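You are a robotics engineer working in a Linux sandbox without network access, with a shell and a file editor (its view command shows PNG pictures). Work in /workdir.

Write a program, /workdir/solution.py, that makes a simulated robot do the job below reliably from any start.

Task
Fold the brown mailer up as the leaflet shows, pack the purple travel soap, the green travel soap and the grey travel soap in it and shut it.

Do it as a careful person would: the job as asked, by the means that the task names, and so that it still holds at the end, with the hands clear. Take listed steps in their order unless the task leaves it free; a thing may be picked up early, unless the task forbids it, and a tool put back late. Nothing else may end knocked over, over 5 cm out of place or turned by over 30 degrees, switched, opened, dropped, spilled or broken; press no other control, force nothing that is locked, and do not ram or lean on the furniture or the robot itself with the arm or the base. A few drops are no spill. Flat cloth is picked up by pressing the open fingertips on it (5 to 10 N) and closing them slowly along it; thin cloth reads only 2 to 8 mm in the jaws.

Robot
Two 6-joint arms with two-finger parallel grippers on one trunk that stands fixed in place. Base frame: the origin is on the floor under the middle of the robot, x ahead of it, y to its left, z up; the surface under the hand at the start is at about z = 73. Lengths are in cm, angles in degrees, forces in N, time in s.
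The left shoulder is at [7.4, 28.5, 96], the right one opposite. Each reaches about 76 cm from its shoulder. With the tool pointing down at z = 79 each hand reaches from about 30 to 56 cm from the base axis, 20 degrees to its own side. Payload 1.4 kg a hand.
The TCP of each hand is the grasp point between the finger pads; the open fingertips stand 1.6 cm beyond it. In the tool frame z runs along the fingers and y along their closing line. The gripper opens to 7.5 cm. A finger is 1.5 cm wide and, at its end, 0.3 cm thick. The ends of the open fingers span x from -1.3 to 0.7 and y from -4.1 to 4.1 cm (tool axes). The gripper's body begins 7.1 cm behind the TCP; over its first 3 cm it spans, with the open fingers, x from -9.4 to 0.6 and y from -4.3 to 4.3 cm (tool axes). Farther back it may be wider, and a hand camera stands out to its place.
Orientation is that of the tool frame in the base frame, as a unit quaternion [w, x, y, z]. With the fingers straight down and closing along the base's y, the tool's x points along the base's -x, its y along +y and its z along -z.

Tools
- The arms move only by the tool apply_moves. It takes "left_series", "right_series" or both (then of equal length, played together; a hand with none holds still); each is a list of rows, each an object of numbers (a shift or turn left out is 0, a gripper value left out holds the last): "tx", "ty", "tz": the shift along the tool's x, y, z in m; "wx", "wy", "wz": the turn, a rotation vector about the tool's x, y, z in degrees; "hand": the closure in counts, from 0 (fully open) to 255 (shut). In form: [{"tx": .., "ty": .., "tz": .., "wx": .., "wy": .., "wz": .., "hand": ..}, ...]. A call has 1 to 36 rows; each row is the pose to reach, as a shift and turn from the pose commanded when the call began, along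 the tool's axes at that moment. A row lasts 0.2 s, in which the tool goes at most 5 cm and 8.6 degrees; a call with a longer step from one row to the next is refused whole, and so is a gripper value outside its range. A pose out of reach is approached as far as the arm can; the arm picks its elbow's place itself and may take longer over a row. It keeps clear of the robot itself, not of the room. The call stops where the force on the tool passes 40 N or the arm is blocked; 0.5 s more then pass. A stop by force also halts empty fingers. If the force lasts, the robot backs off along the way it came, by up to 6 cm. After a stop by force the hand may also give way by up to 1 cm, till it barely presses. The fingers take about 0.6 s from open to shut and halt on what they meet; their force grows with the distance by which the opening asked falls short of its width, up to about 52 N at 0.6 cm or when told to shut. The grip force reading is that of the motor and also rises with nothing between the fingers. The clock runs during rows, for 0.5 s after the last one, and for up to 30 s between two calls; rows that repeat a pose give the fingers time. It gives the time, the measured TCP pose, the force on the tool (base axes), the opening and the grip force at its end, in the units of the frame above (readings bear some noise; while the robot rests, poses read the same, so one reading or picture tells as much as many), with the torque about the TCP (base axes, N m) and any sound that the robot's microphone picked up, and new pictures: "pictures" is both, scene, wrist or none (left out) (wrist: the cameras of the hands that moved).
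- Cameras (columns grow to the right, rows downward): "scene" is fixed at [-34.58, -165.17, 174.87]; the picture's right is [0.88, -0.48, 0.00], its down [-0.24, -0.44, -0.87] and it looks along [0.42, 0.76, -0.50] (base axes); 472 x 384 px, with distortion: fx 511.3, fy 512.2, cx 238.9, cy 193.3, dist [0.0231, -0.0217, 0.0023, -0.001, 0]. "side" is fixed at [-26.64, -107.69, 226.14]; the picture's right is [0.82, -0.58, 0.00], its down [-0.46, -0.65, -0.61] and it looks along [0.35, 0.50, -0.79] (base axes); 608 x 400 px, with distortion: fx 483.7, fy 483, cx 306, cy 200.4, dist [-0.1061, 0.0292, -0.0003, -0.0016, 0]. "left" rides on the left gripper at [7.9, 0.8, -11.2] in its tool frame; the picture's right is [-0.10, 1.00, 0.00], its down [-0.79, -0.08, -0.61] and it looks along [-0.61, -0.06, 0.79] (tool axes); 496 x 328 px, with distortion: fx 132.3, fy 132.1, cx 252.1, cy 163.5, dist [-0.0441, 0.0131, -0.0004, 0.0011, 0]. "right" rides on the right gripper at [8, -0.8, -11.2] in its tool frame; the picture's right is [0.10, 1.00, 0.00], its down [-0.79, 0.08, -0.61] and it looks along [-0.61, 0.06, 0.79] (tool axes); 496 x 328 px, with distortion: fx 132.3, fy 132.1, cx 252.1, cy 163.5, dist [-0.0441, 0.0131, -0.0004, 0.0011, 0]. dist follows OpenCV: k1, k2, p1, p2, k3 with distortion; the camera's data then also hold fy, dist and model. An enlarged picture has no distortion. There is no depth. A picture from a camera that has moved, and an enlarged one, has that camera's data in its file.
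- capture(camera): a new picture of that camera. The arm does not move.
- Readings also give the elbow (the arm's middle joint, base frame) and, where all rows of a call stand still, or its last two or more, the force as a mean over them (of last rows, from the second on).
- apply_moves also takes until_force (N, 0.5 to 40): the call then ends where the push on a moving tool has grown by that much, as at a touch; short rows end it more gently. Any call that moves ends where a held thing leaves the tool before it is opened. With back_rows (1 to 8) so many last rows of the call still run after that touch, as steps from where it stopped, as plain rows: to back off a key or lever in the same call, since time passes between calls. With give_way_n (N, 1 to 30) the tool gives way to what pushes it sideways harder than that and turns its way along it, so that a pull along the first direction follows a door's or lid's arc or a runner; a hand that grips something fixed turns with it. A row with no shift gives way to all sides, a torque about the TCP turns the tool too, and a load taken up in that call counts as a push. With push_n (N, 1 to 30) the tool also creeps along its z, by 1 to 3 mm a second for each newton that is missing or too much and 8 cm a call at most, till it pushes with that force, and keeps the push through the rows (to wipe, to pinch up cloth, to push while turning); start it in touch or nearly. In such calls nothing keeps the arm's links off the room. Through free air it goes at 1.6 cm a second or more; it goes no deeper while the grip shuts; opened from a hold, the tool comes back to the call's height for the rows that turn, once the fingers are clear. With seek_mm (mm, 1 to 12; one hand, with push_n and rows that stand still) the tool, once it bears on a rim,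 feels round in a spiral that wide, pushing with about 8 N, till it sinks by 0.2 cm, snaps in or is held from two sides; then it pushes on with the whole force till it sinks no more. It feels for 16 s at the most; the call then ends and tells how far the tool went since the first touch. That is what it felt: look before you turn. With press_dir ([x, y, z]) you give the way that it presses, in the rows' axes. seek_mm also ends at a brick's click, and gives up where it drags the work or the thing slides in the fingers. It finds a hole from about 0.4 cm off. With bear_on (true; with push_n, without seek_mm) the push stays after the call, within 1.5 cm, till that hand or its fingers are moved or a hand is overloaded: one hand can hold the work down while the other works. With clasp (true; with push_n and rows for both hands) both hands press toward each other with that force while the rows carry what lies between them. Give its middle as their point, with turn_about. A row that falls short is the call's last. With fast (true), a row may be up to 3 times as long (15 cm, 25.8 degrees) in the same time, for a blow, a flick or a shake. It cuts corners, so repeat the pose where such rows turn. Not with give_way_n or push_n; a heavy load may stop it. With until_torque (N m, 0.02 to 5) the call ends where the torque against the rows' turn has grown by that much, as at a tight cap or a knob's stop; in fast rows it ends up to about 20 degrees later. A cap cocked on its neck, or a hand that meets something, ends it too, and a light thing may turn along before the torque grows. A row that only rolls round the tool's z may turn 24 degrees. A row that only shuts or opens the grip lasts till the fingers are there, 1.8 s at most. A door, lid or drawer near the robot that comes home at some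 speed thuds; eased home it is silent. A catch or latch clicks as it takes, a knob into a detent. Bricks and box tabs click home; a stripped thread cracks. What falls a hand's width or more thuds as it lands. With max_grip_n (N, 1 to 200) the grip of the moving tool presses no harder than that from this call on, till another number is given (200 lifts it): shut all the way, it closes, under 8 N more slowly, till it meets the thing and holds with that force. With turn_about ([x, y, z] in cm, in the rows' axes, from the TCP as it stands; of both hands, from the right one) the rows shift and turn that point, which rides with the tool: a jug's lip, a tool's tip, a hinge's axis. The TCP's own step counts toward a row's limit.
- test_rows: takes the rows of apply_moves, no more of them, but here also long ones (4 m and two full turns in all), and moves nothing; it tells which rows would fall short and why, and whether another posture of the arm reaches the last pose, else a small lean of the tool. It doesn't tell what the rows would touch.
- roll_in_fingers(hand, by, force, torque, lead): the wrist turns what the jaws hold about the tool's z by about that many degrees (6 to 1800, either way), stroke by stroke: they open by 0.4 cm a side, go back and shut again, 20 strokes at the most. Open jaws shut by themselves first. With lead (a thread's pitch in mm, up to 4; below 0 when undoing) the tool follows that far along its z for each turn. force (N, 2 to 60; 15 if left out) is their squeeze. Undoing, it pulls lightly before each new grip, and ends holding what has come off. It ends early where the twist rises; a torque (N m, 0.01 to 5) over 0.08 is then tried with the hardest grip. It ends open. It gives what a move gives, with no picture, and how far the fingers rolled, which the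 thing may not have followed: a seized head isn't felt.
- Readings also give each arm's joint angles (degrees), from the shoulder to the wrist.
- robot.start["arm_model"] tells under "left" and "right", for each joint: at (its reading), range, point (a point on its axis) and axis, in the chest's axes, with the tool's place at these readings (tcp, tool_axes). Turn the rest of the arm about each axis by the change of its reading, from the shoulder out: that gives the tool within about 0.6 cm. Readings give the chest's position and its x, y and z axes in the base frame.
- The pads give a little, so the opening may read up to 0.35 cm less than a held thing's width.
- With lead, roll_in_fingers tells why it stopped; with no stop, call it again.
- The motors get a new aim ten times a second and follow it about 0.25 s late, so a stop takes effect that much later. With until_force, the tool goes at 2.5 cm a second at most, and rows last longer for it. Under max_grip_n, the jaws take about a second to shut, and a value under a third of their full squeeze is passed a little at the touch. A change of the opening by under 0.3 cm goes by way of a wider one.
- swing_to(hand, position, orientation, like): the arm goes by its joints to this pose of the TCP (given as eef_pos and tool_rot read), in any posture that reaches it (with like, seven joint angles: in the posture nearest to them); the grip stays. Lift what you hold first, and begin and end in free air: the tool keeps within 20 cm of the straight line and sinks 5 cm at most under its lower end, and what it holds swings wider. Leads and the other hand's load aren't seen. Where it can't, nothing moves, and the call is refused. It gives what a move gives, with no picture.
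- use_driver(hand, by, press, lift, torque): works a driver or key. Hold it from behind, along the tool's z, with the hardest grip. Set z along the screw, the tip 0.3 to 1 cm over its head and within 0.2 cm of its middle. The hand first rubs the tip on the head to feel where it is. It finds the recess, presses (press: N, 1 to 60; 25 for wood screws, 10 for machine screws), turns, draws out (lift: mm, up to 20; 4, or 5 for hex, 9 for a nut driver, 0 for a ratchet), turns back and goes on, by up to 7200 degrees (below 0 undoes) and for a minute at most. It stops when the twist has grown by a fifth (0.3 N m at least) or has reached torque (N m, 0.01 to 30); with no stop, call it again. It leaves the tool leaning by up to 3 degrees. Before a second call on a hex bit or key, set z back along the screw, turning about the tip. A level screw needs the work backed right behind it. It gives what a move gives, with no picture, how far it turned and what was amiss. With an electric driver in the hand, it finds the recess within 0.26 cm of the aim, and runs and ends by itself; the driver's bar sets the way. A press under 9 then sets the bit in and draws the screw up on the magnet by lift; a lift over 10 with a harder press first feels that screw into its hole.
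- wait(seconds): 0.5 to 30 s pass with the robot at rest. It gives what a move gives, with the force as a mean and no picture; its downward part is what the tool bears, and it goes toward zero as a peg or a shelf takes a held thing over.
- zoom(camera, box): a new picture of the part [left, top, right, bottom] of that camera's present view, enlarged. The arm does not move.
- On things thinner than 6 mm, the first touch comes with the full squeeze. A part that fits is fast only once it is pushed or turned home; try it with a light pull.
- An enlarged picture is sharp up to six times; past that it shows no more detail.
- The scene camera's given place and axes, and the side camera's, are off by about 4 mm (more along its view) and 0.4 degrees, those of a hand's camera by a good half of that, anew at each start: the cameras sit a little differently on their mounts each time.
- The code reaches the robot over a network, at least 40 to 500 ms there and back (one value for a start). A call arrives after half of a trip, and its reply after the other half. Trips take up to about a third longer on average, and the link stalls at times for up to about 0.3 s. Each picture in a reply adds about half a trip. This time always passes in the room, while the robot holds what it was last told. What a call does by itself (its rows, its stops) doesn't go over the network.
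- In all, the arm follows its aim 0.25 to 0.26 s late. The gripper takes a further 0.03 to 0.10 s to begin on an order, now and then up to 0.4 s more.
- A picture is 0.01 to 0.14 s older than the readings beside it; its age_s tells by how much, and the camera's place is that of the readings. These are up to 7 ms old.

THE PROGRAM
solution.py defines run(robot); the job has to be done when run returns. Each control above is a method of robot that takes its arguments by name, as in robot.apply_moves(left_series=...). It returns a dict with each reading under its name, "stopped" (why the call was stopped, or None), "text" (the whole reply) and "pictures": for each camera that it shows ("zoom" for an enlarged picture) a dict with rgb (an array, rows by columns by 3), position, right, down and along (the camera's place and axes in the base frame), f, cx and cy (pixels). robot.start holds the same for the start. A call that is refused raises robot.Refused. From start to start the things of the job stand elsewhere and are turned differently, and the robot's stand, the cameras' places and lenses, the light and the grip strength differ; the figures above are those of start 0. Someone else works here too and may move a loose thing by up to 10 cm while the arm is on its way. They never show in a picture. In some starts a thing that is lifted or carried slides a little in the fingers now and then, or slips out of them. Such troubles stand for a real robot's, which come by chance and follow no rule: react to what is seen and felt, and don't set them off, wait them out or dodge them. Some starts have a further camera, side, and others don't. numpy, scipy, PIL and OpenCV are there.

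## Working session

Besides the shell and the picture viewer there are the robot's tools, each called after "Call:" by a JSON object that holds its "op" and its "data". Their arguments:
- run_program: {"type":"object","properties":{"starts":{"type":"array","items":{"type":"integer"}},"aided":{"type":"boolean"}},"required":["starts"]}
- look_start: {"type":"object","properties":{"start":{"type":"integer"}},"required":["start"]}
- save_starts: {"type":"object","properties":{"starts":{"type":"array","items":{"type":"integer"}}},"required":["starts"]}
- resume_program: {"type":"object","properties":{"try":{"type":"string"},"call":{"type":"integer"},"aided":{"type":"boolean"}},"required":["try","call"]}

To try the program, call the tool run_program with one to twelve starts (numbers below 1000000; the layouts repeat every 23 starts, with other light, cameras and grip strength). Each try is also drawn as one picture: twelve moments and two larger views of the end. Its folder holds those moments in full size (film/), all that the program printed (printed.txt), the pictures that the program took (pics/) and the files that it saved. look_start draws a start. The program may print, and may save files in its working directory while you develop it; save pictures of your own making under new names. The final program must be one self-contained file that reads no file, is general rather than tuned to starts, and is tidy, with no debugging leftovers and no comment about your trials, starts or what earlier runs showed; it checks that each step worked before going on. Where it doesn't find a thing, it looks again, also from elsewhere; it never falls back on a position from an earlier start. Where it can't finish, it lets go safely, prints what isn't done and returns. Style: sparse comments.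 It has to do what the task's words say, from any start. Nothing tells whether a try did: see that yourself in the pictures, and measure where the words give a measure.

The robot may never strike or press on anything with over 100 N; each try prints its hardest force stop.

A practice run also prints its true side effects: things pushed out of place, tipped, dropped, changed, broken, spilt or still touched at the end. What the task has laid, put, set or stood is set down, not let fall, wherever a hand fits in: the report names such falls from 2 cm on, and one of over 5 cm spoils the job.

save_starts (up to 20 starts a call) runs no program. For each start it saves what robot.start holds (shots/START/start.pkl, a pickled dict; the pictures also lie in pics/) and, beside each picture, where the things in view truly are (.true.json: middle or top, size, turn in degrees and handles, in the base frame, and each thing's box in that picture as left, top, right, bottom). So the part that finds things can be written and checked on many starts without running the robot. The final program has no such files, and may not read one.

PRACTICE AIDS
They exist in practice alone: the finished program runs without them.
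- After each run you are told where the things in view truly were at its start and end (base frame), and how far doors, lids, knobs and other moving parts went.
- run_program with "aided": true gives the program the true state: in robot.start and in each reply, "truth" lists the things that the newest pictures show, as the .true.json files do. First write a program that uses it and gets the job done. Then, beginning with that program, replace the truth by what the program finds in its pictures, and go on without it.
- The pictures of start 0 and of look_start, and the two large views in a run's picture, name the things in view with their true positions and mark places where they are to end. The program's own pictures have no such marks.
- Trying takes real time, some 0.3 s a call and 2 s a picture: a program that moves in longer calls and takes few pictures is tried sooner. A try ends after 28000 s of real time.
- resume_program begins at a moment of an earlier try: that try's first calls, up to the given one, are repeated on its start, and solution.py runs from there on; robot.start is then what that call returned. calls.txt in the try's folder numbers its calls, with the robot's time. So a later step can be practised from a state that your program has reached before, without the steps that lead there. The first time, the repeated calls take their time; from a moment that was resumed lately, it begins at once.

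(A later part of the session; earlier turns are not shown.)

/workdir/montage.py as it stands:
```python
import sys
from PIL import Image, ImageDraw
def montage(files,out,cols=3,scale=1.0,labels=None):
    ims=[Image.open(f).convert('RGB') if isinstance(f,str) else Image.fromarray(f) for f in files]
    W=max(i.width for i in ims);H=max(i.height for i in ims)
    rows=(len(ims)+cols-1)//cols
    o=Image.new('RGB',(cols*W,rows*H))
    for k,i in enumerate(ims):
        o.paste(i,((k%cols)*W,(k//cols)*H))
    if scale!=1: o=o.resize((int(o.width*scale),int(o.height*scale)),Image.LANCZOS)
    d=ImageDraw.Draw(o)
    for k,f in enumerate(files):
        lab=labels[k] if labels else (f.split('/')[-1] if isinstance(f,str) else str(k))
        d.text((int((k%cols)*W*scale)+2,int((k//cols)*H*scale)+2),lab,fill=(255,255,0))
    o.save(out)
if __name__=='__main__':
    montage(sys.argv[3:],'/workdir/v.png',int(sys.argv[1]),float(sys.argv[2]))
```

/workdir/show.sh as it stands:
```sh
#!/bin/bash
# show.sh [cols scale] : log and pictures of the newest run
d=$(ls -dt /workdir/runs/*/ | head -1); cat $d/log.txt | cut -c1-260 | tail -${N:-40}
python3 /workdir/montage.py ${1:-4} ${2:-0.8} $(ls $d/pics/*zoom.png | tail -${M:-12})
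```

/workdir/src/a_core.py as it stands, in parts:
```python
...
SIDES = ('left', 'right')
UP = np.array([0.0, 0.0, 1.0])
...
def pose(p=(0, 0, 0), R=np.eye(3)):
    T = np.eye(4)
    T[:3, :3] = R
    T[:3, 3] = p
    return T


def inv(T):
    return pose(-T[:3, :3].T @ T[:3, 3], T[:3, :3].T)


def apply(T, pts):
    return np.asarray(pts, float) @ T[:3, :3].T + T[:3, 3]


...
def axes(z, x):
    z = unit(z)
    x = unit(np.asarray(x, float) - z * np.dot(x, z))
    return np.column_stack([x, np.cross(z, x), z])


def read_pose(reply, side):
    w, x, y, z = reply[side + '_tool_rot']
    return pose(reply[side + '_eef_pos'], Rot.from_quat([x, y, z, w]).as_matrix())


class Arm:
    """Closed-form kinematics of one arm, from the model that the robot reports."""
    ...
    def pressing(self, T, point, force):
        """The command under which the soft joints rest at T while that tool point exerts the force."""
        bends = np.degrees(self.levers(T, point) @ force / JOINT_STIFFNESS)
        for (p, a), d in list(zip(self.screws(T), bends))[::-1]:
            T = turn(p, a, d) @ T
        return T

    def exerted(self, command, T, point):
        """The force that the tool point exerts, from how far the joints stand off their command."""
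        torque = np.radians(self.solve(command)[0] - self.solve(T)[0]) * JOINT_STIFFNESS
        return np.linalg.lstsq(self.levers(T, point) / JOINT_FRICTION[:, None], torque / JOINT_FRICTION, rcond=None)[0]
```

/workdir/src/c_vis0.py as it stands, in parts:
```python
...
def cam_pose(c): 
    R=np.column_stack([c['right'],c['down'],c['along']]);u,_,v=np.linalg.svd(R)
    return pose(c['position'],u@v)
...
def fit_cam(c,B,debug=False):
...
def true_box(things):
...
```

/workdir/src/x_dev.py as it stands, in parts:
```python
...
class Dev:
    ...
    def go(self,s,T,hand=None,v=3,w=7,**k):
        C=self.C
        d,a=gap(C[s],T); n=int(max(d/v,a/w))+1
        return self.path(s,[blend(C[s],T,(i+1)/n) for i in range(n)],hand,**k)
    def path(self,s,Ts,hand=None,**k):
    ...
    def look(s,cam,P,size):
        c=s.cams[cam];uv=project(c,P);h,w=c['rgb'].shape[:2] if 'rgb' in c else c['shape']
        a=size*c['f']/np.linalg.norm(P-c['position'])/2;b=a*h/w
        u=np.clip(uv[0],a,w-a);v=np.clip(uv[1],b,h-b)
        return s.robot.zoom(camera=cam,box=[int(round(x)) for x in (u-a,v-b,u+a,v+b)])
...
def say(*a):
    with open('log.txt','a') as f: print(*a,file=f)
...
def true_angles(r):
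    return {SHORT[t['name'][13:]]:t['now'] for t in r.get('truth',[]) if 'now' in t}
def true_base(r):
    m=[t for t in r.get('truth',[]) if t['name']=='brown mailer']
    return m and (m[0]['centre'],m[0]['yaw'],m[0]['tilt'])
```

View /workdir/v.png

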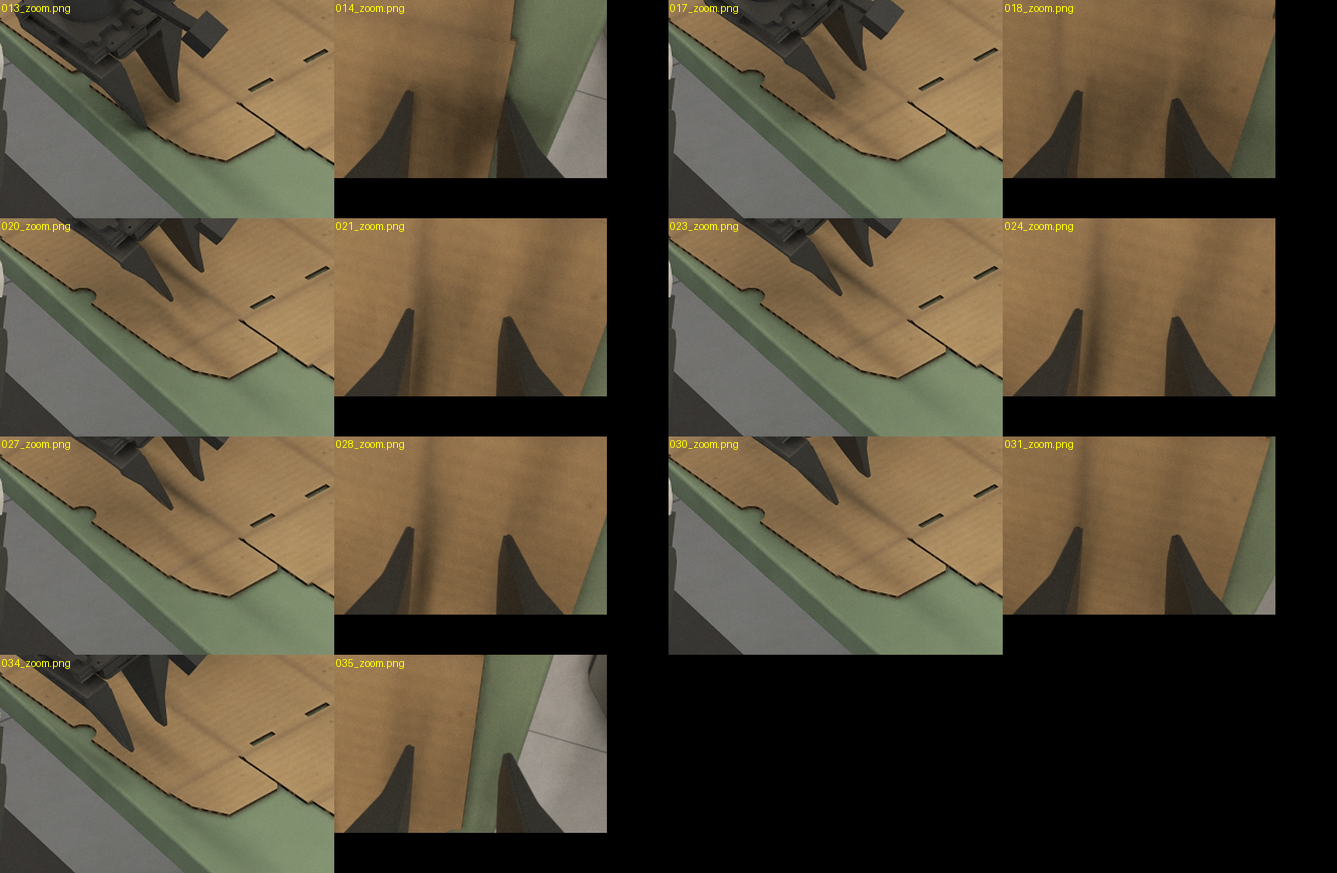

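```bash
cd /workdir; cat > solution.py <<'E'
import sys,os,pickle
sys.path.insert(0,'/workdir/src')
from c_vis0 import *
from x_dev import *
def run(robot):
    d=Dev(robot); B=true_box(robot.start['truth']);A={s:Arm(robot.start,s) for s in SIDES};tip=[-0.3,0,1.6]
    def T(p,z,x): return B@pose(p,axes(z,x))
    def calib(s):
        z=robot.zoom(camera=s,box=[99,10,397,207])['pictures']['zoom']
        Tc,n,res=fit_cam(z,B);E=cam_pose(z)@inv(Tc);return E
    def show(tag,pic=True):
        r=d.look('side',apply(B,[5,-6,4]),40)
        M=read_pose(d.last,'right')
        say('#',tag,true_base(r),{k:v for k,v in true_angles(r).items() if abs(v)>0.2},'F',(B[:3,:3].T@A['right'].exerted(d.C['right'],M,tip)).round(1),'tip',apply(inv(ER@B)@M,tip).round(2))
    z=[0.3,0,-1];x=[-1,0,0]
    d.go('right',pose([30,-30,90],axes(-UP,[-1,-1,0])))
    H=T([-8,1,6],z,x)
    d.go('left',H,hand=0);EL=calib('left')
    H=EL@T([-8,1,1.9],z,x)
    d.go('left',H)
    d.go('left',A['left'].pressing(H,tip,[0,0,-6]),v=0.4)
    H=EL@T([-8,-4,1.9],z,x)
    d.go('left',A['left'].pressing(H,tip,[0,0,-6]),v=0.4)
    say('# drag',A['left'].exerted(d.C['left'],read_pose(d.last,'left'),tip))
    d.go('left',EL@T([-8,-4,5],z,x))
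    z=[0.5,-0.2,-1]
    d.go('left',EL@T([-8,-2,5],z,x),hand=255)
    H=EL@T([-8,-2,1.6],z,x)
    d.go('left',H)
    d.go('left',A['left'].pressing(H,tip,[0,0,-12]),v=0.4)
    B=true_box(robot.capture(camera='scene')['truth'])
    R=axes([-0.3,0.55,-1],[1,0,0])
    def F(y,h): return B@pose([8.5,y,h],R)@pose([0.3,0,-1.6])
    d.go('right',F(-14.5,4),hand=255);ER=calib('right')
    d.go('right',ER@F(-14.5,-2))
    d.go('right',ER@F(-11.8,-2));show('under')
    for y,h in ((-11.5,-1),(-11.2,0),(-11,1),(-10.5,2)):
        d.go('right',ER@F(y,h),v=0.3);show('lift')
    d.go('right',ER@F(-14.5,1));show('rel')
    def arc(a,r=5,o=0.5): return ER@F(-5.4-r*np.cos(np.radians(a))-o*np.sin(np.radians(a)),r*np.sin(np.radians(a))-o*np.cos(np.radians(a)))
    a0=25
    for a in (60,90,105,120):
        d.path('right',[arc(u) for u in np.linspace(a0,a,12)]);show(('at',a))
        d.path('right',[arc(u) for u in np.linspace(a,a-50,8)]);show('rel');a0=a-50
    robot.wait(seconds=20);show('20s')
E
```

```text
(no output)
```

Call:
{"op": "run_program", "data": {"starts": [14], "aided": true}}

```text
start 14: the program ran to its end; ended at 74 s after 44 calls; force stops 1, the hardest at 40 N; side effects: parcel is still touched; picture: runs/015_start14/film.png
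truly, at the start (base frame, cm): brown mailer middle [46.9, -2.9, 73.1], turned -85.0 degrees; travel soap middle [42.4, 25.9, 73.9], turned 11.0 degrees; brown mailer inside top [47.3, -2.8, 73.3], turned -85.0 degrees; travel soap middle [54.5, 37.3, 73.9], turned 102.0 degrees; travel soap middle [49.8, -45.8, 73.9], turned -98.0 degrees; brown mailer left front ear middle [36.9, 8.7, 73.1], turned to -0.0 degrees (shut 90.0, open 0.0); brown mailer left wall top middle [45.2, 15.0, 73.1], turned to 0.0 degrees (shut 90.0, open 0.0); brown mailer left inner wall middle [44.9, 19.0, 73.1], turned to 0.0 degrees (shut 90.0, open 0.0); brown mailer left outer wall middle [45.6, 11.1, 73.1], turned to -0.0 degrees (shut 90.0, open 0.0); brown mailer front wall middle [37.9, -3.7, 73.1], turned to -0.0 degrees (shut 90.0, open 0.0); brown mailer right front ear middle [39.1, -16.0, 73.1], turned to -0.0 degrees (shut 90.0, open 0.0); brown mailer left back ear middle [54.6, 10.3, 73.1], turned to 0.0 degrees (shut 90.0, open 0.0); brown mailer right outer wall middle [48.1, -16.8, 73.1], turned to -0.0 degrees (shut 90.0, open 0.0); brown mailer right wall top middle [48.5, -20.8, 73.1], turned to 0.0 degrees (shut 90.0, open 0.0); brown mailer right inner wall middle [48.8, -24.7, 73.1], turned to 0.0 degrees (shut 90.0, open 0.0); brown mailer back wall middle [55.9, -2.0, 73.1], turned to -0.0 degrees (shut 90.0, open 0.0)
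truly, at the end (base frame, cm): brown mailer middle [45.0, -2.9, 73.1], turned -82.0 degrees; travel soap middle [42.4, 25.9, 73.9], turned 11.0 degrees; brown mailer inside top [45.4, -2.9, 73.3], turned -82.0 degrees; travel soap middle [54.5, 37.3, 73.9], turned 102.0 degrees; travel soap middle [49.8, -45.8, 73.9], turned -98.0 degrees; brown mailer left outer wall middle [43.0, 10.9, 73.1], turned to 0.0 degrees (shut 90.0, open 0.0); brown mailer right front ear middle [37.9, -16.5, 73.2], turned to 0.0 degrees (shut 90.0, open 0.0); brown mailer left back ear middle [52.0, 10.6, 73.2], turned to 0.0 degrees (shut 90.0, open 0.0); brown mailer left wall top middle [42.4, 14.9, 73.1], turned to -0.0 degrees (shut 90.0, open 0.0); brown mailer left front ear middle [34.4, 8.1, 73.2], turned to 0.0 degrees (shut 90.0, open 0.0); brown mailer front wall middle [36.1, -4.2, 73.1], turned to 0.0 degrees (shut 90.0, open 0.0); brown mailer back wall middle [54.0, -1.7, 73.1], turned to -0.0 degrees (shut 90.0, open 0.0); brown mailer right outer wall middle [47.0, -16.8, 73.1], turned to -0.0 degrees (shut 90.0, open 0.0); brown mailer left inner wall middle [41.9, 18.7, 73.1], turned to -0.0 degrees (shut 90.0, open 0.0); brown mailer right wall top middle [47.6, -20.7, 73.1], turned to 0.0 degrees (shut 90.0, open 0.0); brown mailer right inner wall middle [48.1, -24.6, 73.1], turned to -0.0 degrees (shut 90.0, open 0.0)
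truly, parts that move: brown mailer left front ear turns from 90 (shut) to 0 (open) degrees: -0 at the start, -0 to -0 on the way, 0 at the end; brown mailer left wall top turns from 90 (shut) to 0 (open) degrees: 0 at the start, 0 to 0 on the way, -0 at the end; brown mailer left inner wall turns from 90 (shut) to 0 (open) degrees: 0 at the start, 0 to 0 on the way, -0 at the end; brown mailer left outer wall turns from 90 (shut) to 0 (open) degrees: -0 at the start, -0 to -0 on the way, 0 at the end; brown mailer front wall turns from 90 (shut) to 0 (open) degrees: -0 at the start, -0 to -0 on the way, 0 at the end; brown mailer right front ear turns from 90 (shut) to 0 (open) degrees: -0 at the start, -0 to -0 on the way, 0 at the end; brown mailer left back ear turns from 90 (shut) to 0 (open) degrees: 0 at the start, 0 to 0 on the way, 0 at the end; brown mailer right outer wall turns from 90 (shut) to 0 (open) degrees: -0 at the start, -0 to -0 on the way, -0 at the end
```

```bash
cd /workdir; M=15 N=80 ./show.sh 5 0.45 | grep -e '^#' -e reach | grep -v '^--'
```

```text
# drag [-1.21886124 -0.21814802 -5.78164408]
# under ([45.0, -3.0, 73.1], -82.0, 0) {} F [ -0.9  10.7 -19.6] tip [  8.64 -14.23  -2.6 ]
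# lift ([45.0, -3.0, 73.1], -82.0, 0) {} F [ -0.9  10.1 -18.8] tip [  8.56 -13.55  -1.46]
# lift ([45.0, -3.0, 73.1], -82.0, 0) {} F [ -0.3   7.3 -13.1] tip [  8.71 -13.55  -0.84]
# lift ([45.0, -3.0, 73.1], -82.0, 0) {} F [ -0.5   8.2 -14.3] tip [  8.62 -13.47   0.16]
# lift ([45.0, -3.0, 73.1], -82.0, 0) {} F [ -0.3   6.5 -11.7] tip [  8.44 -12.28   1.46]
# rel ([45.0, -3.0, 73.1], -82.0, 0) {} F [ -1.2   9.9 -17.1] tip [  8.71 -15.98   0.76]
# ('at', 60) ([45.0, -3.0, 73.1], -82.0, 0) {} F [-0.4  4.9 -8.5] tip [  8.52 -10.02   3.55]
# rel ([45.0, -2.9, 73.1], -82.0, 0) {} F [ -1.4  11.1 -19.4] tip [  8.52 -11.8    0.51]
# ('at', 90) ([45.0, -2.9, 73.1], -82.0, 0) {} F [-0.4  5.2 -9.1] tip [ 8.41 -7.6   4.71]
# rel ([45.0, -2.9, 73.1], -82.0, 0) {} F [ -0.6   6.3 -10.6] tip [  8.38 -10.92   2.56]
# ('at', 105) ([45.0, -2.9, 73.1], -82.0, 0) {} F [-0.3  4.2 -7.4] tip [ 8.38 -6.16  4.66]
# rel ([45.0, -2.9, 73.1], -82.0, 0) {} F [-0.4  5.4 -8.5] tip [  8.51 -10.13   3.46]
# ('at', 120) ([45.0, -2.9, 73.1], -82.0, 0) {} F [-0.2  3.5 -6.2] tip [ 8.4  -4.82  4.27]
# rel ([45.0, -2.9, 73.1], -82.0, 0) {} F [ 0.1  3.2 -4.5] tip [ 8.49 -9.07  3.93]
# 20s ([45.0, -2.9, 73.1], -82.0, 0) {} F [ 0.1  3.2 -4.5] tip [ 8.49 -9.07  3.93]
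```

View /workdir/v.png

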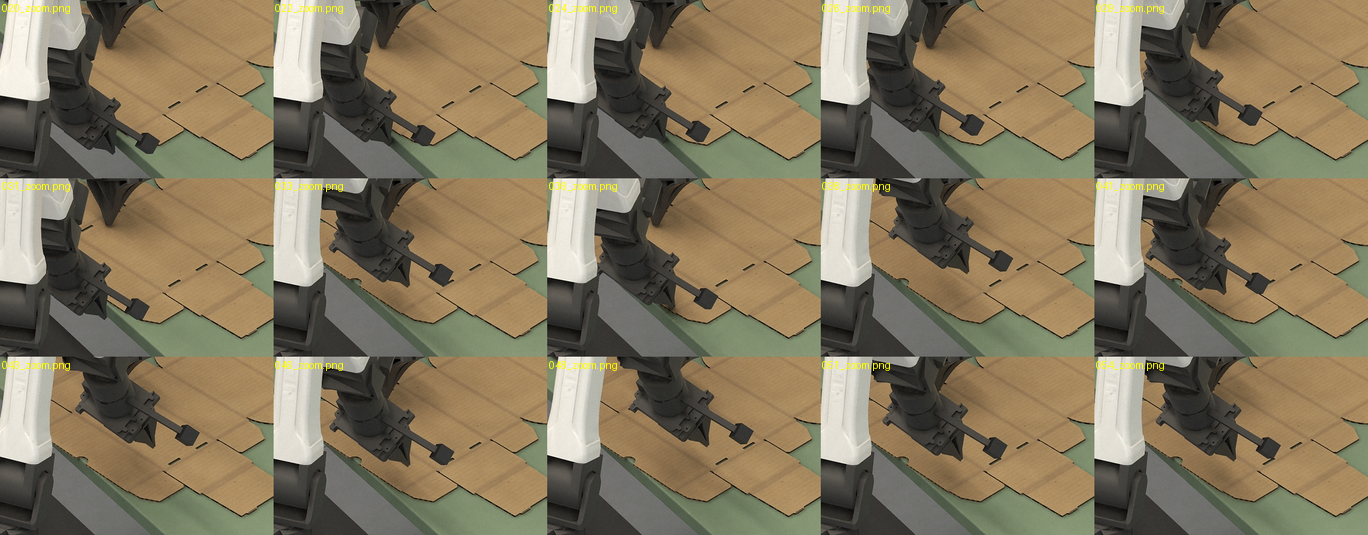

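```bash
cd /workdir; head -16 runs/015_start14/log.txt | cut -c1-200
```

```text
right [ 30. -30.  90.] err [0.12 0.06 0.  ] [-0.3  0.2 -0.2] [1.3, 0.3, 0.1] 7.49 None 2.2 []
left [47.14  5.2  79.  ] err [-0.23  0.24  0.17] [0.2 0.1 0.6] [-0.8, 0.2, 0.2] 7.49 None 5.4 []
left [46.81  5.34 75.02] err [ 0.02 -0.09  0.39] [ 0.2 -0.4  0.2] [-3.1, 1.3, 1.4] 7.49 None 6.7 []
left [45.39  6.34 73.03] err [ 1.27 -0.93  2.01] [-2.  -2.9  0. ] [-0.1, 0.5, 5.6] 7.49 None 8.8 []
left [40.5   5.97 73.4 ] err [ 2.94 -1.06  1.82] [-3.1 -5.2  0.2] [2.0, -0.6, 3.9] 7.49 None 12.0 []
# drag [-1.21886124 -0.21814802 -5.78164408]
left [41.86  4.97 78.18] err [ 0.01  0.12 -0.44] [ 0.5  0.2 -0. ] [2.8, -1.9, -0.4] 7.49 None 13.2 []
left [43.86  5.14 78.16] err [-0.01  0.01  0.1 ] [ 0.3 -0.3  0.1] [-3.3, 1.0, 1.3] 0.0 None 14.4 []
left [43.82  5.07 74.76] err [ 0.04 -0.05  0.41] [ 0.4 -0.4  0. ] [-0.1, -0.1, 0.3] 0.0 None 15.4 []
left [41.97  7.36 71.08] err [ 1.89 -2.15  3.85] [-5.3 -3.3  0.4] [-0.5, 0.0, 12.5] 0.0 None 18.4 []
right [ 31.2  -14.16  78.29] err [ 0.14 -0.09  0.2 ] [ 0.3  0.1 -0.3] [-0.2, 0.0, 1.3] 0.0 None 21.2 []
right [ 30.68 -14.12  72.09] err [-0.02  0.03  0.15] [-0.1 -0.6  0.2] [0.5, -0.5, 1.8] 0.0 None 22.6 []
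right [ 33.36 -13.77  72.02] err [-2.33 -0.44 -0.51] [-0.8  2.7  1.1] [0.1, 0.4, 0.2] 0.0 stopped in row 1 (right hand): the force on the tool passed its limit at 40 N (the readings are from after the
# under ([45.0, -3.0, 73.1], -82.0, 0) {} F [ -0.9  10.7 -19.6] tip [  8.64 -14.23  -2.6 ]
right [ 33.68 -13.74  73.01] err [-1.98 -0.32 -0.38] [-0.6  1.9  1. ] [-0.9, 1.4, -0.9] 0.0 None 25.3 ['stops so far: 1, the hardest at 40 N']
# lift ([45.0, -3.0, 73.1], -82.0, 0) {} F [ -0.9  10.1 -18.8] tip [  8.56 -13.55  -1.46]
```

```bash
cd /workdir; ls; ls runs; wc -l src/*; cat src/a_core.py
```

```text
006_start11.cal
006_start9.cal
cal.py
cal2.py
fitk.py
montage.py
pics
runs
shots
show.sh
solution.py
src
start0
t_ik.py
tab.py
tab2.py
tools.py
v.png
v2.png
v3.png
003_start0
004_start0
005_start15
005_start22
006_start11
006_start9
007_start14
008_start14
009_start14
010_start14
011_start14
012_start14
013_start14
014_start14
015_start14
      0 src/__pycache__
    134 src/a_core.py
     54 src/b_model.py
     62 src/c_vis0.py
     48 src/x_dev.py
    298 total
import numpy as np
import cv2
from scipy.spatial.transform import Rotation as Rot
from scipy.optimize import least_squares

SIDES = ('left', 'right')
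UP = np.array([0.0, 0.0, 1.0])
JOINT_STIFFNESS = np.array([80.0, 80, 80, 10, 10, 10])
JOINT_FRICTION = np.array([0.3, 0.55, 0.5, 0.06, 0.06, 0.06])


def unit(v):
    v = np.asarray(v, float)
    return v / np.linalg.norm(v)


def rot(axis, deg):
    return Rot.from_rotvec(unit(axis) * np.radians(deg)).as_matrix()


def pose(p=(0, 0, 0), R=np.eye(3)):
    T = np.eye(4)
    T[:3, :3] = R
    T[:3, 3] = p
    return T


def inv(T):
    return pose(-T[:3, :3].T @ T[:3, 3], T[:3, :3].T)


def apply(T, pts):
    return np.asarray(pts, float) @ T[:3, :3].T + T[:3, 3]


def rotvec(R):
    return Rot.from_matrix(R).as_rotvec(degrees=True)


def turn(point, axis, deg):
    R = rot(axis, deg)
    return pose(np.asarray(point, float) - R @ np.asarray(point, float), R)


def blend(A, B, s):
    R = A[:3, :3] @ Rot.from_rotvec(s * rotvec(A[:3, :3].T @ B[:3, :3]), degrees=True).as_matrix()
    return pose(A[:3, 3] + s * (B[:3, 3] - A[:3, 3]), R)


def gap(A, B):
    return np.linalg.norm(A[:3, 3] - B[:3, 3]), np.linalg.norm(rotvec(A[:3, :3].T @ B[:3, :3]))


def axes(z, x):
    z = unit(z)
    x = unit(np.asarray(x, float) - z * np.dot(x, z))
    return np.column_stack([x, np.cross(z, x), z])


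def read_pose(reply, side):
    w, x, y, z = reply[side + '_tool_rot']
    return pose(reply[side + '_eef_pos'], Rot.from_quat([x, y, z, w]).as_matrix())


class Arm:
    """Closed-form kinematics of one arm, from the model that the robot reports."""

    def __init__(self, start, side):
        m = start['arm_model'][side]
        chest = pose(start['chest position'], np.array(start['chest axes']).T)
        pts = apply(chest, m['point'])
        ax = np.array(m['axis']) @ chest[:3, :3].T
        tool = chest @ pose(m['tcp'], np.array(m['tool_axes']).T)
        q = m['at']
        self.base = np.array([pts[0][0], pts[0][1], pts[1][2]])
        self.offset = np.linalg.norm((pts[1] - pts[0])[:2])
        self.upper = np.linalg.norm(pts[3] - pts[1])
        self.fore = np.linalg.norm(pts[4] - pts[3])
        wrist = pts[5] + unit(ax[5]) * np.dot(pts[6] - pts[5], unit(ax[5]))
        self.link = np.linalg.norm(wrist - pts[4])
        self.wrist = apply(inv(tool), wrist)
        f = pts[4] - pts[3]
        self.crank = q[1] + q[3] - np.degrees(np.arctan2(np.linalg.norm(f[:2]), f[2]))
        self.range = np.array([m['range'][i] for i in (0, 1, 3, 4, 5, 6)])

    def solve(self, T):
        """Joint angles, the margin to the nearest limit (degrees), and the joints' places."""
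        w = apply(T, self.wrist)
        d = w - self.base
        yaw = np.arctan2(d[1], d[0])
        out = np.array([np.cos(yaw), np.sin(yaw), 0.0])
        lat = np.array([-out[1], out[0], 0.0])
        z = T[:3, 2]
        side = np.degrees(np.arcsin(np.clip(z @ lat, -1, 1)))
        pitch = np.arctan2(z @ out, z[2]) % (2 * np.pi)
        along = out * np.sin(pitch) + UP * np.cos(pitch)
        k = np.cross(lat, along)
        roll = np.degrees(np.arctan2(-T[:3, 1] @ k, T[:3, 0] @ k))
        p4 = w - self.link * along
        shoulder = self.base + self.offset * out
        r, h = (p4 - shoulder) @ out, (p4 - shoulder)[2]
        span = np.hypot(r, h)
        c = (span ** 2 - self.upper ** 2 - self.fore ** 2) / (2 * self.upper * self.fore)
        bend = np.arccos(np.clip(c, -1, 1))
        a = np.arctan2(r, h) - np.arctan2(self.fore * np.sin(bend), self.upper + self.fore * np.cos(bend))
        q2, q3 = np.degrees(a), np.degrees(bend) + self.crank
        q = np.array([np.degrees(yaw), q2, q3, np.degrees(pitch) - q2 - q3, 90 + side, roll])
        margin = min(np.min(q - self.range[:, 0]), np.min(self.range[:, 1] - q),
                     (self.upper + self.fore - 0.5 - span) * 4)
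        elbow = shoulder + self.upper * (out * np.sin(a) + UP * np.cos(a))
        return q, margin, np.array([shoulder, elbow, p4, w])

    def screws(self, T):
        """A point on each joint's axis, and that axis, with the tool at T."""
        q, _, (shoulder, elbow, p4, w) = self.solve(T)
        a = np.radians(q[0])
        lat = np.array([-np.sin(a), np.cos(a), 0.0])
        return [(self.base, UP), (shoulder, lat), (elbow, lat), (p4, lat),
                (w, np.cross(unit(w - p4), lat)), (w, -T[:3, 2])]

    def levers(self, T, point):
        return np.array([np.cross(a, apply(T, point) - p) / 100 for p, a in self.screws(T)])

    def pressing(self, T, point, force):
        """The command under which the soft joints rest at T while that tool point exerts the force."""
        bends = np.degrees(self.levers(T, point) @ force / JOINT_STIFFNESS)
        for (p, a), d in list(zip(self.screws(T), bends))[::-1]:
            T = turn(p, a, d) @ T
        return T

    def exerted(self, command, T, point):
        """The force that the tool point exerts, from how far the joints stand off their command."""
        torque = np.radians(self.solve(command)[0] - self.solve(T)[0]) * JOINT_STIFFNESS
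        return np.linalg.lstsq(self.levers(T, point) / JOINT_FRICTION[:, None], torque / JOINT_FRICTION, rcond=None)[0]wc: src/__pycache__: Is a directory
```

```bash
cd /workdir; cat src/b_model.py src/c_vis0.py src/x_dev.py; cat solution.py; cat show.sh tools.py montage.py
```

```text
from a_core import *

# The blank in its own frame: x to the right, y towards the lid, z up from the table.
CARD = 0.3
HALF_OUTLINES = {
    'base': (None, None, [(10.33, -5.4), (10.33, 5.4)]),
    'front': ('base', (0, -5.4), [(10.0, -12.68), (10.0, -5.4)]),
    'back': ('base', (0, 5.4), [(10.0, 5.4), (10.0, 12.68)]),
    'lid': ('back', (0, 12.68), [(9.22, 12.68), (9.22, 23.18)]),
    'tuck': ('lid', (0, 23.18), [(8.72, 23.18), (8.72, 27.7), (8.55, 28.55), (8.05, 29.3), (7.3, 29.8), (6.4, 29.98)]),
}
SIDE_OUTLINES = {
    'outer': ('base', 10.33, [(10.33, -5.55), (17.63, -5.55), (17.63, 5.55), (10.33, 5.55)]),
    'top': ('outer', 17.63, [(17.63, -5.2), (18.33, -5.2), (18.33, 5.2), (17.63, 5.2)]),
    'inner': ('top', 18.33, [(18.33, -5.18), (25.45, -4.9), (25.45, 4.9), (18.33, 5.18)]),
    'ear_f': ('front', 10.0, [(10.0, -12.52), (12.5, -12.35), (14.95, -10.95), (14.95, -6.1), (14.55, -5.72), (10.0, -5.72)]),
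    'ear_b': ('back', 10.0, [(10.0, 5.72), (14.55, 5.72), (14.95, 6.1), (14.95, 10.95), (12.5, 12.35), (10.0, 12.52)]),
    'wing': ('lid', 9.22, [(9.22, 13.0), (10.3, 13.2), (11.4, 13.7), (12.8, 14.7), (14.2, 16.0), (15.55, 17.5),
                           (15.55, 20.35), (9.22, 22.6)]),
}
SIGN = {'R': 1, 'L': -1}


def build_panels():
    panels = {}
    for name, (parent, pivot, half) in HALF_OUTLINES.items():
        outline = half + [(-x, y) for x, y in half[::-1]]
        panels[name] = (parent, pivot and np.array([*pivot, CARD / 2]), pivot and unit([0, pivot[1], 0]), np.array(outline))
    for s, k in SIGN.items():
        for name, (parent, x, outline) in SIDE_OUTLINES.items():
            parent = parent + s if parent in SIDE_OUTLINES else parent
            outline = np.array(outline)[::k] * [k, 1]
            panels[name + s] = (parent, np.array([k * x, 0, CARD / 2]), np.array([k, 0.0, 0]), outline)
    return panels


PANELS = build_panels()
HINGES = [n for n in PANELS if n != 'base']
FLAT = {n: 0.0 for n in HINGES}


def panel_frames(angles):
    """For each panel, the transform from its place in the flat blank to its place when folded."""
    frames = {'base': np.eye(4)}
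    for name in HINGES:
        parent, pivot, out, _ = PANELS[name]
        frames[name] = frames[parent] @ turn(pivot, np.cross(out, UP), angles[name])
    return frames


def inside(poly, xy, margin=0.0):
    e = np.roll(poly, -1, 0) - poly
    n = np.column_stack([e[:, 1], -e[:, 0]]) / np.linalg.norm(e, axis=1)[:, None]
    return np.max(xy @ n.T - np.sum(poly * n, 1), axis=-1) < margin
from b_model import *
from x_dev import project
from scipy.ndimage import map_coordinates, gaussian_filter
def flat_outline(step=0.6):
    P=[];N=[]
    for name,(_,_,_,poly) in PANELS.items():
        for a,b in zip(poly,np.roll(poly,-1,0)):
            L=np.linalg.norm(b-a);n=np.array([(b-a)[1],-(b-a)[0]])/L
            k=max(1,int(L/step))
            for s in (np.arange(k)+.5)/k:
                p=a+s*(b-a)
                if not any(inside(q[3],p+n*d,0.1) for q in PANELS.values() for d in (0.4,0.8)):
                    P.append([*p,0.2]);N.append([*n,0])
    return np.array(P),np.array(N)
OP,ON=flat_outline()
def cam_pose(c): 
    R=np.column_stack([c['right'],c['down'],c['along']]);u,_,v=np.linalg.svd(R)
    return pose(c['position'],u@v)
def with_pose(c,T):
    d=dict(c);d['position']=T[:3,3];d['right'],d['down'],d['along']=T[:3,:3].T;return d
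def delta(x): return pose(x[:3],Rot.from_rotvec(x[3:6],degrees=True).as_matrix())
def fit_cam(c,B,debug=False):
    im=gaussian_filter(c['rgb'].astype(float),(0.8,0.8,0));S=im.sum(2)+15
    ch=(im[...,0]-im[...,1])/S
    T0=cam_pose(c);x=np.zeros(6);P=apply(B,OP);Q=apply(B,OP+0.1*ON)
    h,w=ch.shape
    for rad in (30,20,12,6,4,3):
        cc=with_pose(c,T0@delta(x));uv=project(cc,P);
        t=project(cc,apply(B,OP+0.1*np.cross(ON,UP)))-uv;n=np.column_stack([t[:,1],-t[:,0]]);n/=np.linalg.norm(n,axis=1)[:,None]
        n*=np.sign(np.sum(n*(project(cc,Q)-uv),1))[:,None]
        s=np.arange(-rad-3,rad+3.1,0.5)
        pts=uv[:,None]+s[None,:,None]*n[:,None]
        v=map_coordinates(ch,[pts[...,1],pts[...,0]],order=1,cval=np.nan)
        g=v[:,:-4]-v[:,4:];g=np.nan_to_num(g);sc=s[2:-2]
        lo=np.nan_to_num(v[:,12:]);hi=np.nan_to_num(v[:,:-12])
        g=g[:,4:-4];sc=sc[4:-4]
        g=np.where((hi>0.05)&(lo<-0.012),g,0)
        k=g.argmax(1);ok=(g.max(1)>0.02)&((P-cc['position'])@cc['along']>2)
        if ok.sum()<20: return None,ok.sum(),9
        wg=np.clip(g-0.5*g.max(1)[:,None],0,None)*(abs(sc[None]-sc[k][:,None])<2.6)
        off=(wg*sc).sum(1)/(wg.sum(1)+1e-9)
        tgt=uv+off[:,None]*n
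        f=lambda x:np.r_[np.sum((project(with_pose(c,T0@delta(x)),P[ok])-tgt[ok])*n[ok],1),x[:3]*0.3,x[3:]*0.1]
        r=least_squares(f,x,loss='soft_l1' if rad>10 else 'cauchy',f_scale=max(rad/6,0.6));x=r.x
    res=r.fun[:-6]
    if debug:
        return T0@delta(x),ok,res,tgt,n
    return T0@delta(x),ok.sum(),np.median(abs(res))
def true_box(things):
    A=[];Bp=[]
    m=[t for t in things if t['name']=='brown mailer'][0]
    B=pose([*m['centre'][:2],73.0],rot(UP,m['yaw']))
    ref={'front wall':(0,-9.04),'back wall':(0,9.04),'lid':(0,17.93),'':(0,0)}
    for s,k in (('left',-1),('right',1)):
        ref.update({s+' outer wall':(k*14.0,0),s+' wall top':(k*17.98,0),s+' inner wall':(k*21.9,0),s+' front ear':(k*12.4,-8.91),s+' back ear':(k*12.4,8.91)})
    for t in things:
        n=t['name'][13:]
        if t['name'].startswith('brown mailer') and n in ref and abs(t.get('now',0))<2 and t['centre'][2]<73.3: A.append([*ref[n],0]);Bp.append(t['centre'][:2])
    if len(A)<3: return B
    f=lambda x:(apply(pose([x[0],x[1],73],rot(UP,x[2])),A)[:,:2]-Bp).ravel()
    x=least_squares(f,[*m['centre'][:2],m['yaw']]).x
    return pose([x[0],x[1],73],rot(UP,x[2]))
from a_core import *
def rows(C,Ts,hand=None):
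    out=[]
    for T in Ts:
        D=inv(C)@T; w=rotvec(D[:3,:3]); t=D[:3,3]/100
        r=dict(tx=t[0],ty=t[1],tz=t[2],wx=w[0],wy=w[1],wz=w[2])
        if hand is not None: r['hand']=hand
        out.append({k:float(v) for k,v in r.items()})
    return out
def project(cam,P):
    d=np.asarray(P,float)-cam['position']
    x=d@cam['right']/(d@cam['along']);y=d@cam['down']/(d@cam['along'])
    k1,k2,p1,p2,k3=cam.get('dist',np.zeros(5));r2=x*x+y*y;g=1+k1*r2+k2*r2*r2+k3*r2**3
    return np.stack([cam['cx']+cam['f']*(x*g+2*p1*x*y+p2*(r2+2*x*x)),cam['cy']+cam.get('fy',cam['f'])*(y*g+p1*(r2+2*y*y)+2*p2*x*y)],-1)
class Dev:
    def __init__(s,robot,cams=None):
        s.robot=robot; s.C={k:read_pose(robot.start,k) for k in SIDES}; s.last=robot.start
        s.cams=cams or robot.start['pictures']
    def go(self,s,T,hand=None,v=3,w=7,**k):
        C=self.C
        d,a=gap(C[s],T); n=int(max(d/v,a/w))+1
        return self.path(s,[blend(C[s],T,(i+1)/n) for i in range(n)],hand,**k)
    def path(self,s,Ts,hand=None,**k):
        C=self.C;T=Ts[-1]
        r=self.robot.apply_moves(**{s+'_series':rows(C[s],Ts,hand)},**k)
        C[s]=T;self.last=r
        import pickle
        with open('moves.pkl','ab') as f: pickle.dump((s,T,{k:v for k,v in r.items() if k!='pictures'}),f)
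        M=read_pose(r,s)
        extra=[l for l in r['text'].split('\n') if not l.startswith(('t:','left_','right_','chest','left joints allow','right joints allow'))]
        say(s,T[:3,3].round(2),'err',(M[:3,3]-T[:3,3]).round(2),rotvec(M[:3,:3]@T[:3,:3].T).round(1),r[s+'_ft_force'],r[s+'_gripper_width'],r['stopped'],r['t'],extra)
        return r
    def look(s,cam,P,size):
        c=s.cams[cam];uv=project(c,P);h,w=c['rgb'].shape[:2] if 'rgb' in c else c['shape']
        a=size*c['f']/np.linalg.norm(P-c['position'])/2;b=a*h/w
        u=np.clip(uv[0],a,w-a);v=np.clip(uv[1],b,h-b)
        return s.robot.zoom(camera=cam,box=[int(round(x)) for x in (u-a,v-b,u+a,v+b)])
np.set_printoptions(suppress=True,linewidth=200)
def say(*a):
    with open('log.txt','a') as f: print(*a,file=f)
SHORT={'front wall':'front','back wall':'back','lid':'lid','tuck flap':'tuck'}
for _s,_k in (('left','L'),('right','R')):
    SHORT.update({_s+' outer wall':'outer'+_k,_s+' wall top':'top'+_k,_s+' inner wall':'inner'+_k,_s+' front ear':'ear_f'+_k,_s+' back ear':'ear_b'+_k,_s+' lid wing':'wing'+_k})
def true_angles(r):
    return {SHORT[t['name'][13:]]:t['now'] for t in r.get('truth',[]) if 'now' in t}
def true_base(r):
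    m=[t for t in r.get('truth',[]) if t['name']=='brown mailer']
    return m and (m[0]['centre'],m[0]['yaw'],m[0]['tilt'])
import sys,os,pickle
sys.path.insert(0,'/workdir/src')
from c_vis0 import *
from x_dev import *
def run(robot):
    d=Dev(robot); B=true_box(robot.start['truth']);A={s:Arm(robot.start,s) for s in SIDES};tip=[-0.3,0,1.6]
    def T(p,z,x): return B@pose(p,axes(z,x))
    def calib(s):
        z=robot.zoom(camera=s,box=[99,10,397,207])['pictures']['zoom']
        Tc,n,res=fit_cam(z,B);E=cam_pose(z)@inv(Tc);return E
    def show(tag,pic=True):
        r=d.look('side',apply(B,[5,-6,4]),40)
        M=read_pose(d.last,'right')
        say('#',tag,true_base(r),{k:v for k,v in true_angles(r).items() if abs(v)>0.2},'F',(B[:3,:3].T@A['right'].exerted(d.C['right'],M,tip)).round(1),'tip',apply(inv(ER@B)@M,tip).round(2))
    z=[0.3,0,-1];x=[-1,0,0]
    d.go('right',pose([30,-30,90],axes(-UP,[-1,-1,0])))
    H=T([-8,1,6],z,x)
    d.go('left',H,hand=0);EL=calib('left')
    H=EL@T([-8,1,1.9],z,x)
    d.go('left',H)
    d.go('left',A['left'].pressing(H,tip,[0,0,-6]),v=0.4)
    H=EL@T([-8,-4,1.9],z,x)
    d.go('left',A['left'].pressing(H,tip,[0,0,-6]),v=0.4)
    say('# drag',A['left'].exerted(d.C['left'],read_pose(d.last,'left'),tip))
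    d.go('left',EL@T([-8,-4,5],z,x))
    z=[0.5,-0.2,-1]
    d.go('left',EL@T([-8,-2,5],z,x),hand=255)
    H=EL@T([-8,-2,1.6],z,x)
    d.go('left',H)
    d.go('left',A['left'].pressing(H,tip,[0,0,-12]),v=0.4)
    B=true_box(robot.capture(camera='scene')['truth'])
    R=axes([-0.3,0.55,-1],[1,0,0])
    def F(y,h): return B@pose([8.5,y,h],R)@pose([0.3,0,-1.6])
    d.go('right',F(-14.5,4),hand=255);ER=calib('right')
    d.go('right',ER@F(-14.5,-2))
    d.go('right',ER@F(-11.8,-2));show('under')
    for y,h in ((-11.5,-1),(-11.2,0),(-11,1),(-10.5,2)):
        d.go('right',ER@F(y,h),v=0.3);show('lift')
    d.go('right',ER@F(-14.5,1));show('rel')
    def arc(a,r=5,o=0.5): return ER@F(-5.4-r*np.cos(np.radians(a))-o*np.sin(np.radians(a)),r*np.sin(np.radians(a))-o*np.cos(np.radians(a)))
    a0=25
    for a in (60,90,105,120):
        d.path('right',[arc(u) for u in np.linspace(a0,a,12)]);show(('at',a))
        d.path('right',[arc(u) for u in np.linspace(a,a-50,8)]);show('rel');a0=a-50
    robot.wait(seconds=20);show('20s')
#!/bin/bash
# show.sh [cols scale] : log and pictures of the newest run
d=$(ls -dt /workdir/runs/*/ | head -1); cat $d/log.txt | cut -c1-260 | tail -${N:-40}
python3 /workdir/montage.py ${1:-4} ${2:-0.8} $(ls $d/pics/*zoom.png | tail -${M:-12})
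import sys,json,glob,pickle;sys.path.insert(0,'/workdir/src')
from x_dev import *
from PIL import Image
from montage import montage
def load(f):
    c=json.load(open(f[:-4]+'.json'));c={k:(np.array(v) if isinstance(v,list) else v) for k,v in c.items()}
    c['rgb']=np.array(Image.open(f).convert('RGB'));return c
def rectify(c,B,x0,x1,y0,y1,ppc,z=0.15):
    X,Y=np.meshgrid(np.arange(x0,x1,1/ppc),np.arange(y1,y0,-1/ppc))
    uv=project(c,apply(B,np.stack([X,Y,0*X+z],-1))).astype(np.float32)
    return cv2.remap(c['rgb'],uv[...,0],uv[...,1],cv2.INTER_CUBIC)
import sys
from PIL import Image, ImageDraw
def montage(files,out,cols=3,scale=1.0,labels=None):
    ims=[Image.open(f).convert('RGB') if isinstance(f,str) else Image.fromarray(f) for f in files]
    W=max(i.width for i in ims);H=max(i.height for i in ims)
    rows=(len(ims)+cols-1)//cols
    o=Image.new('RGB',(cols*W,rows*H))
    for k,i in enumerate(ims):
        o.paste(i,((k%cols)*W,(k//cols)*H))
    if scale!=1: o=o.resize((int(o.width*scale),int(o.height*scale)),Image.LANCZOS)
    d=ImageDraw.Draw(o)
    for k,f in enumerate(files):
        lab=labels[k] if labels else (f.split('/')[-1] if isinstance(f,str) else str(k))
        d.text((int((k%cols)*W*scale)+2,int((k//cols)*H*scale)+2),lab,fill=(255,255,0))
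    o.save(out)
if __name__=='__main__':
    montage(sys.argv[3:],'/workdir/v.png',int(sys.argv[1]),float(sys.argv[2]))
```

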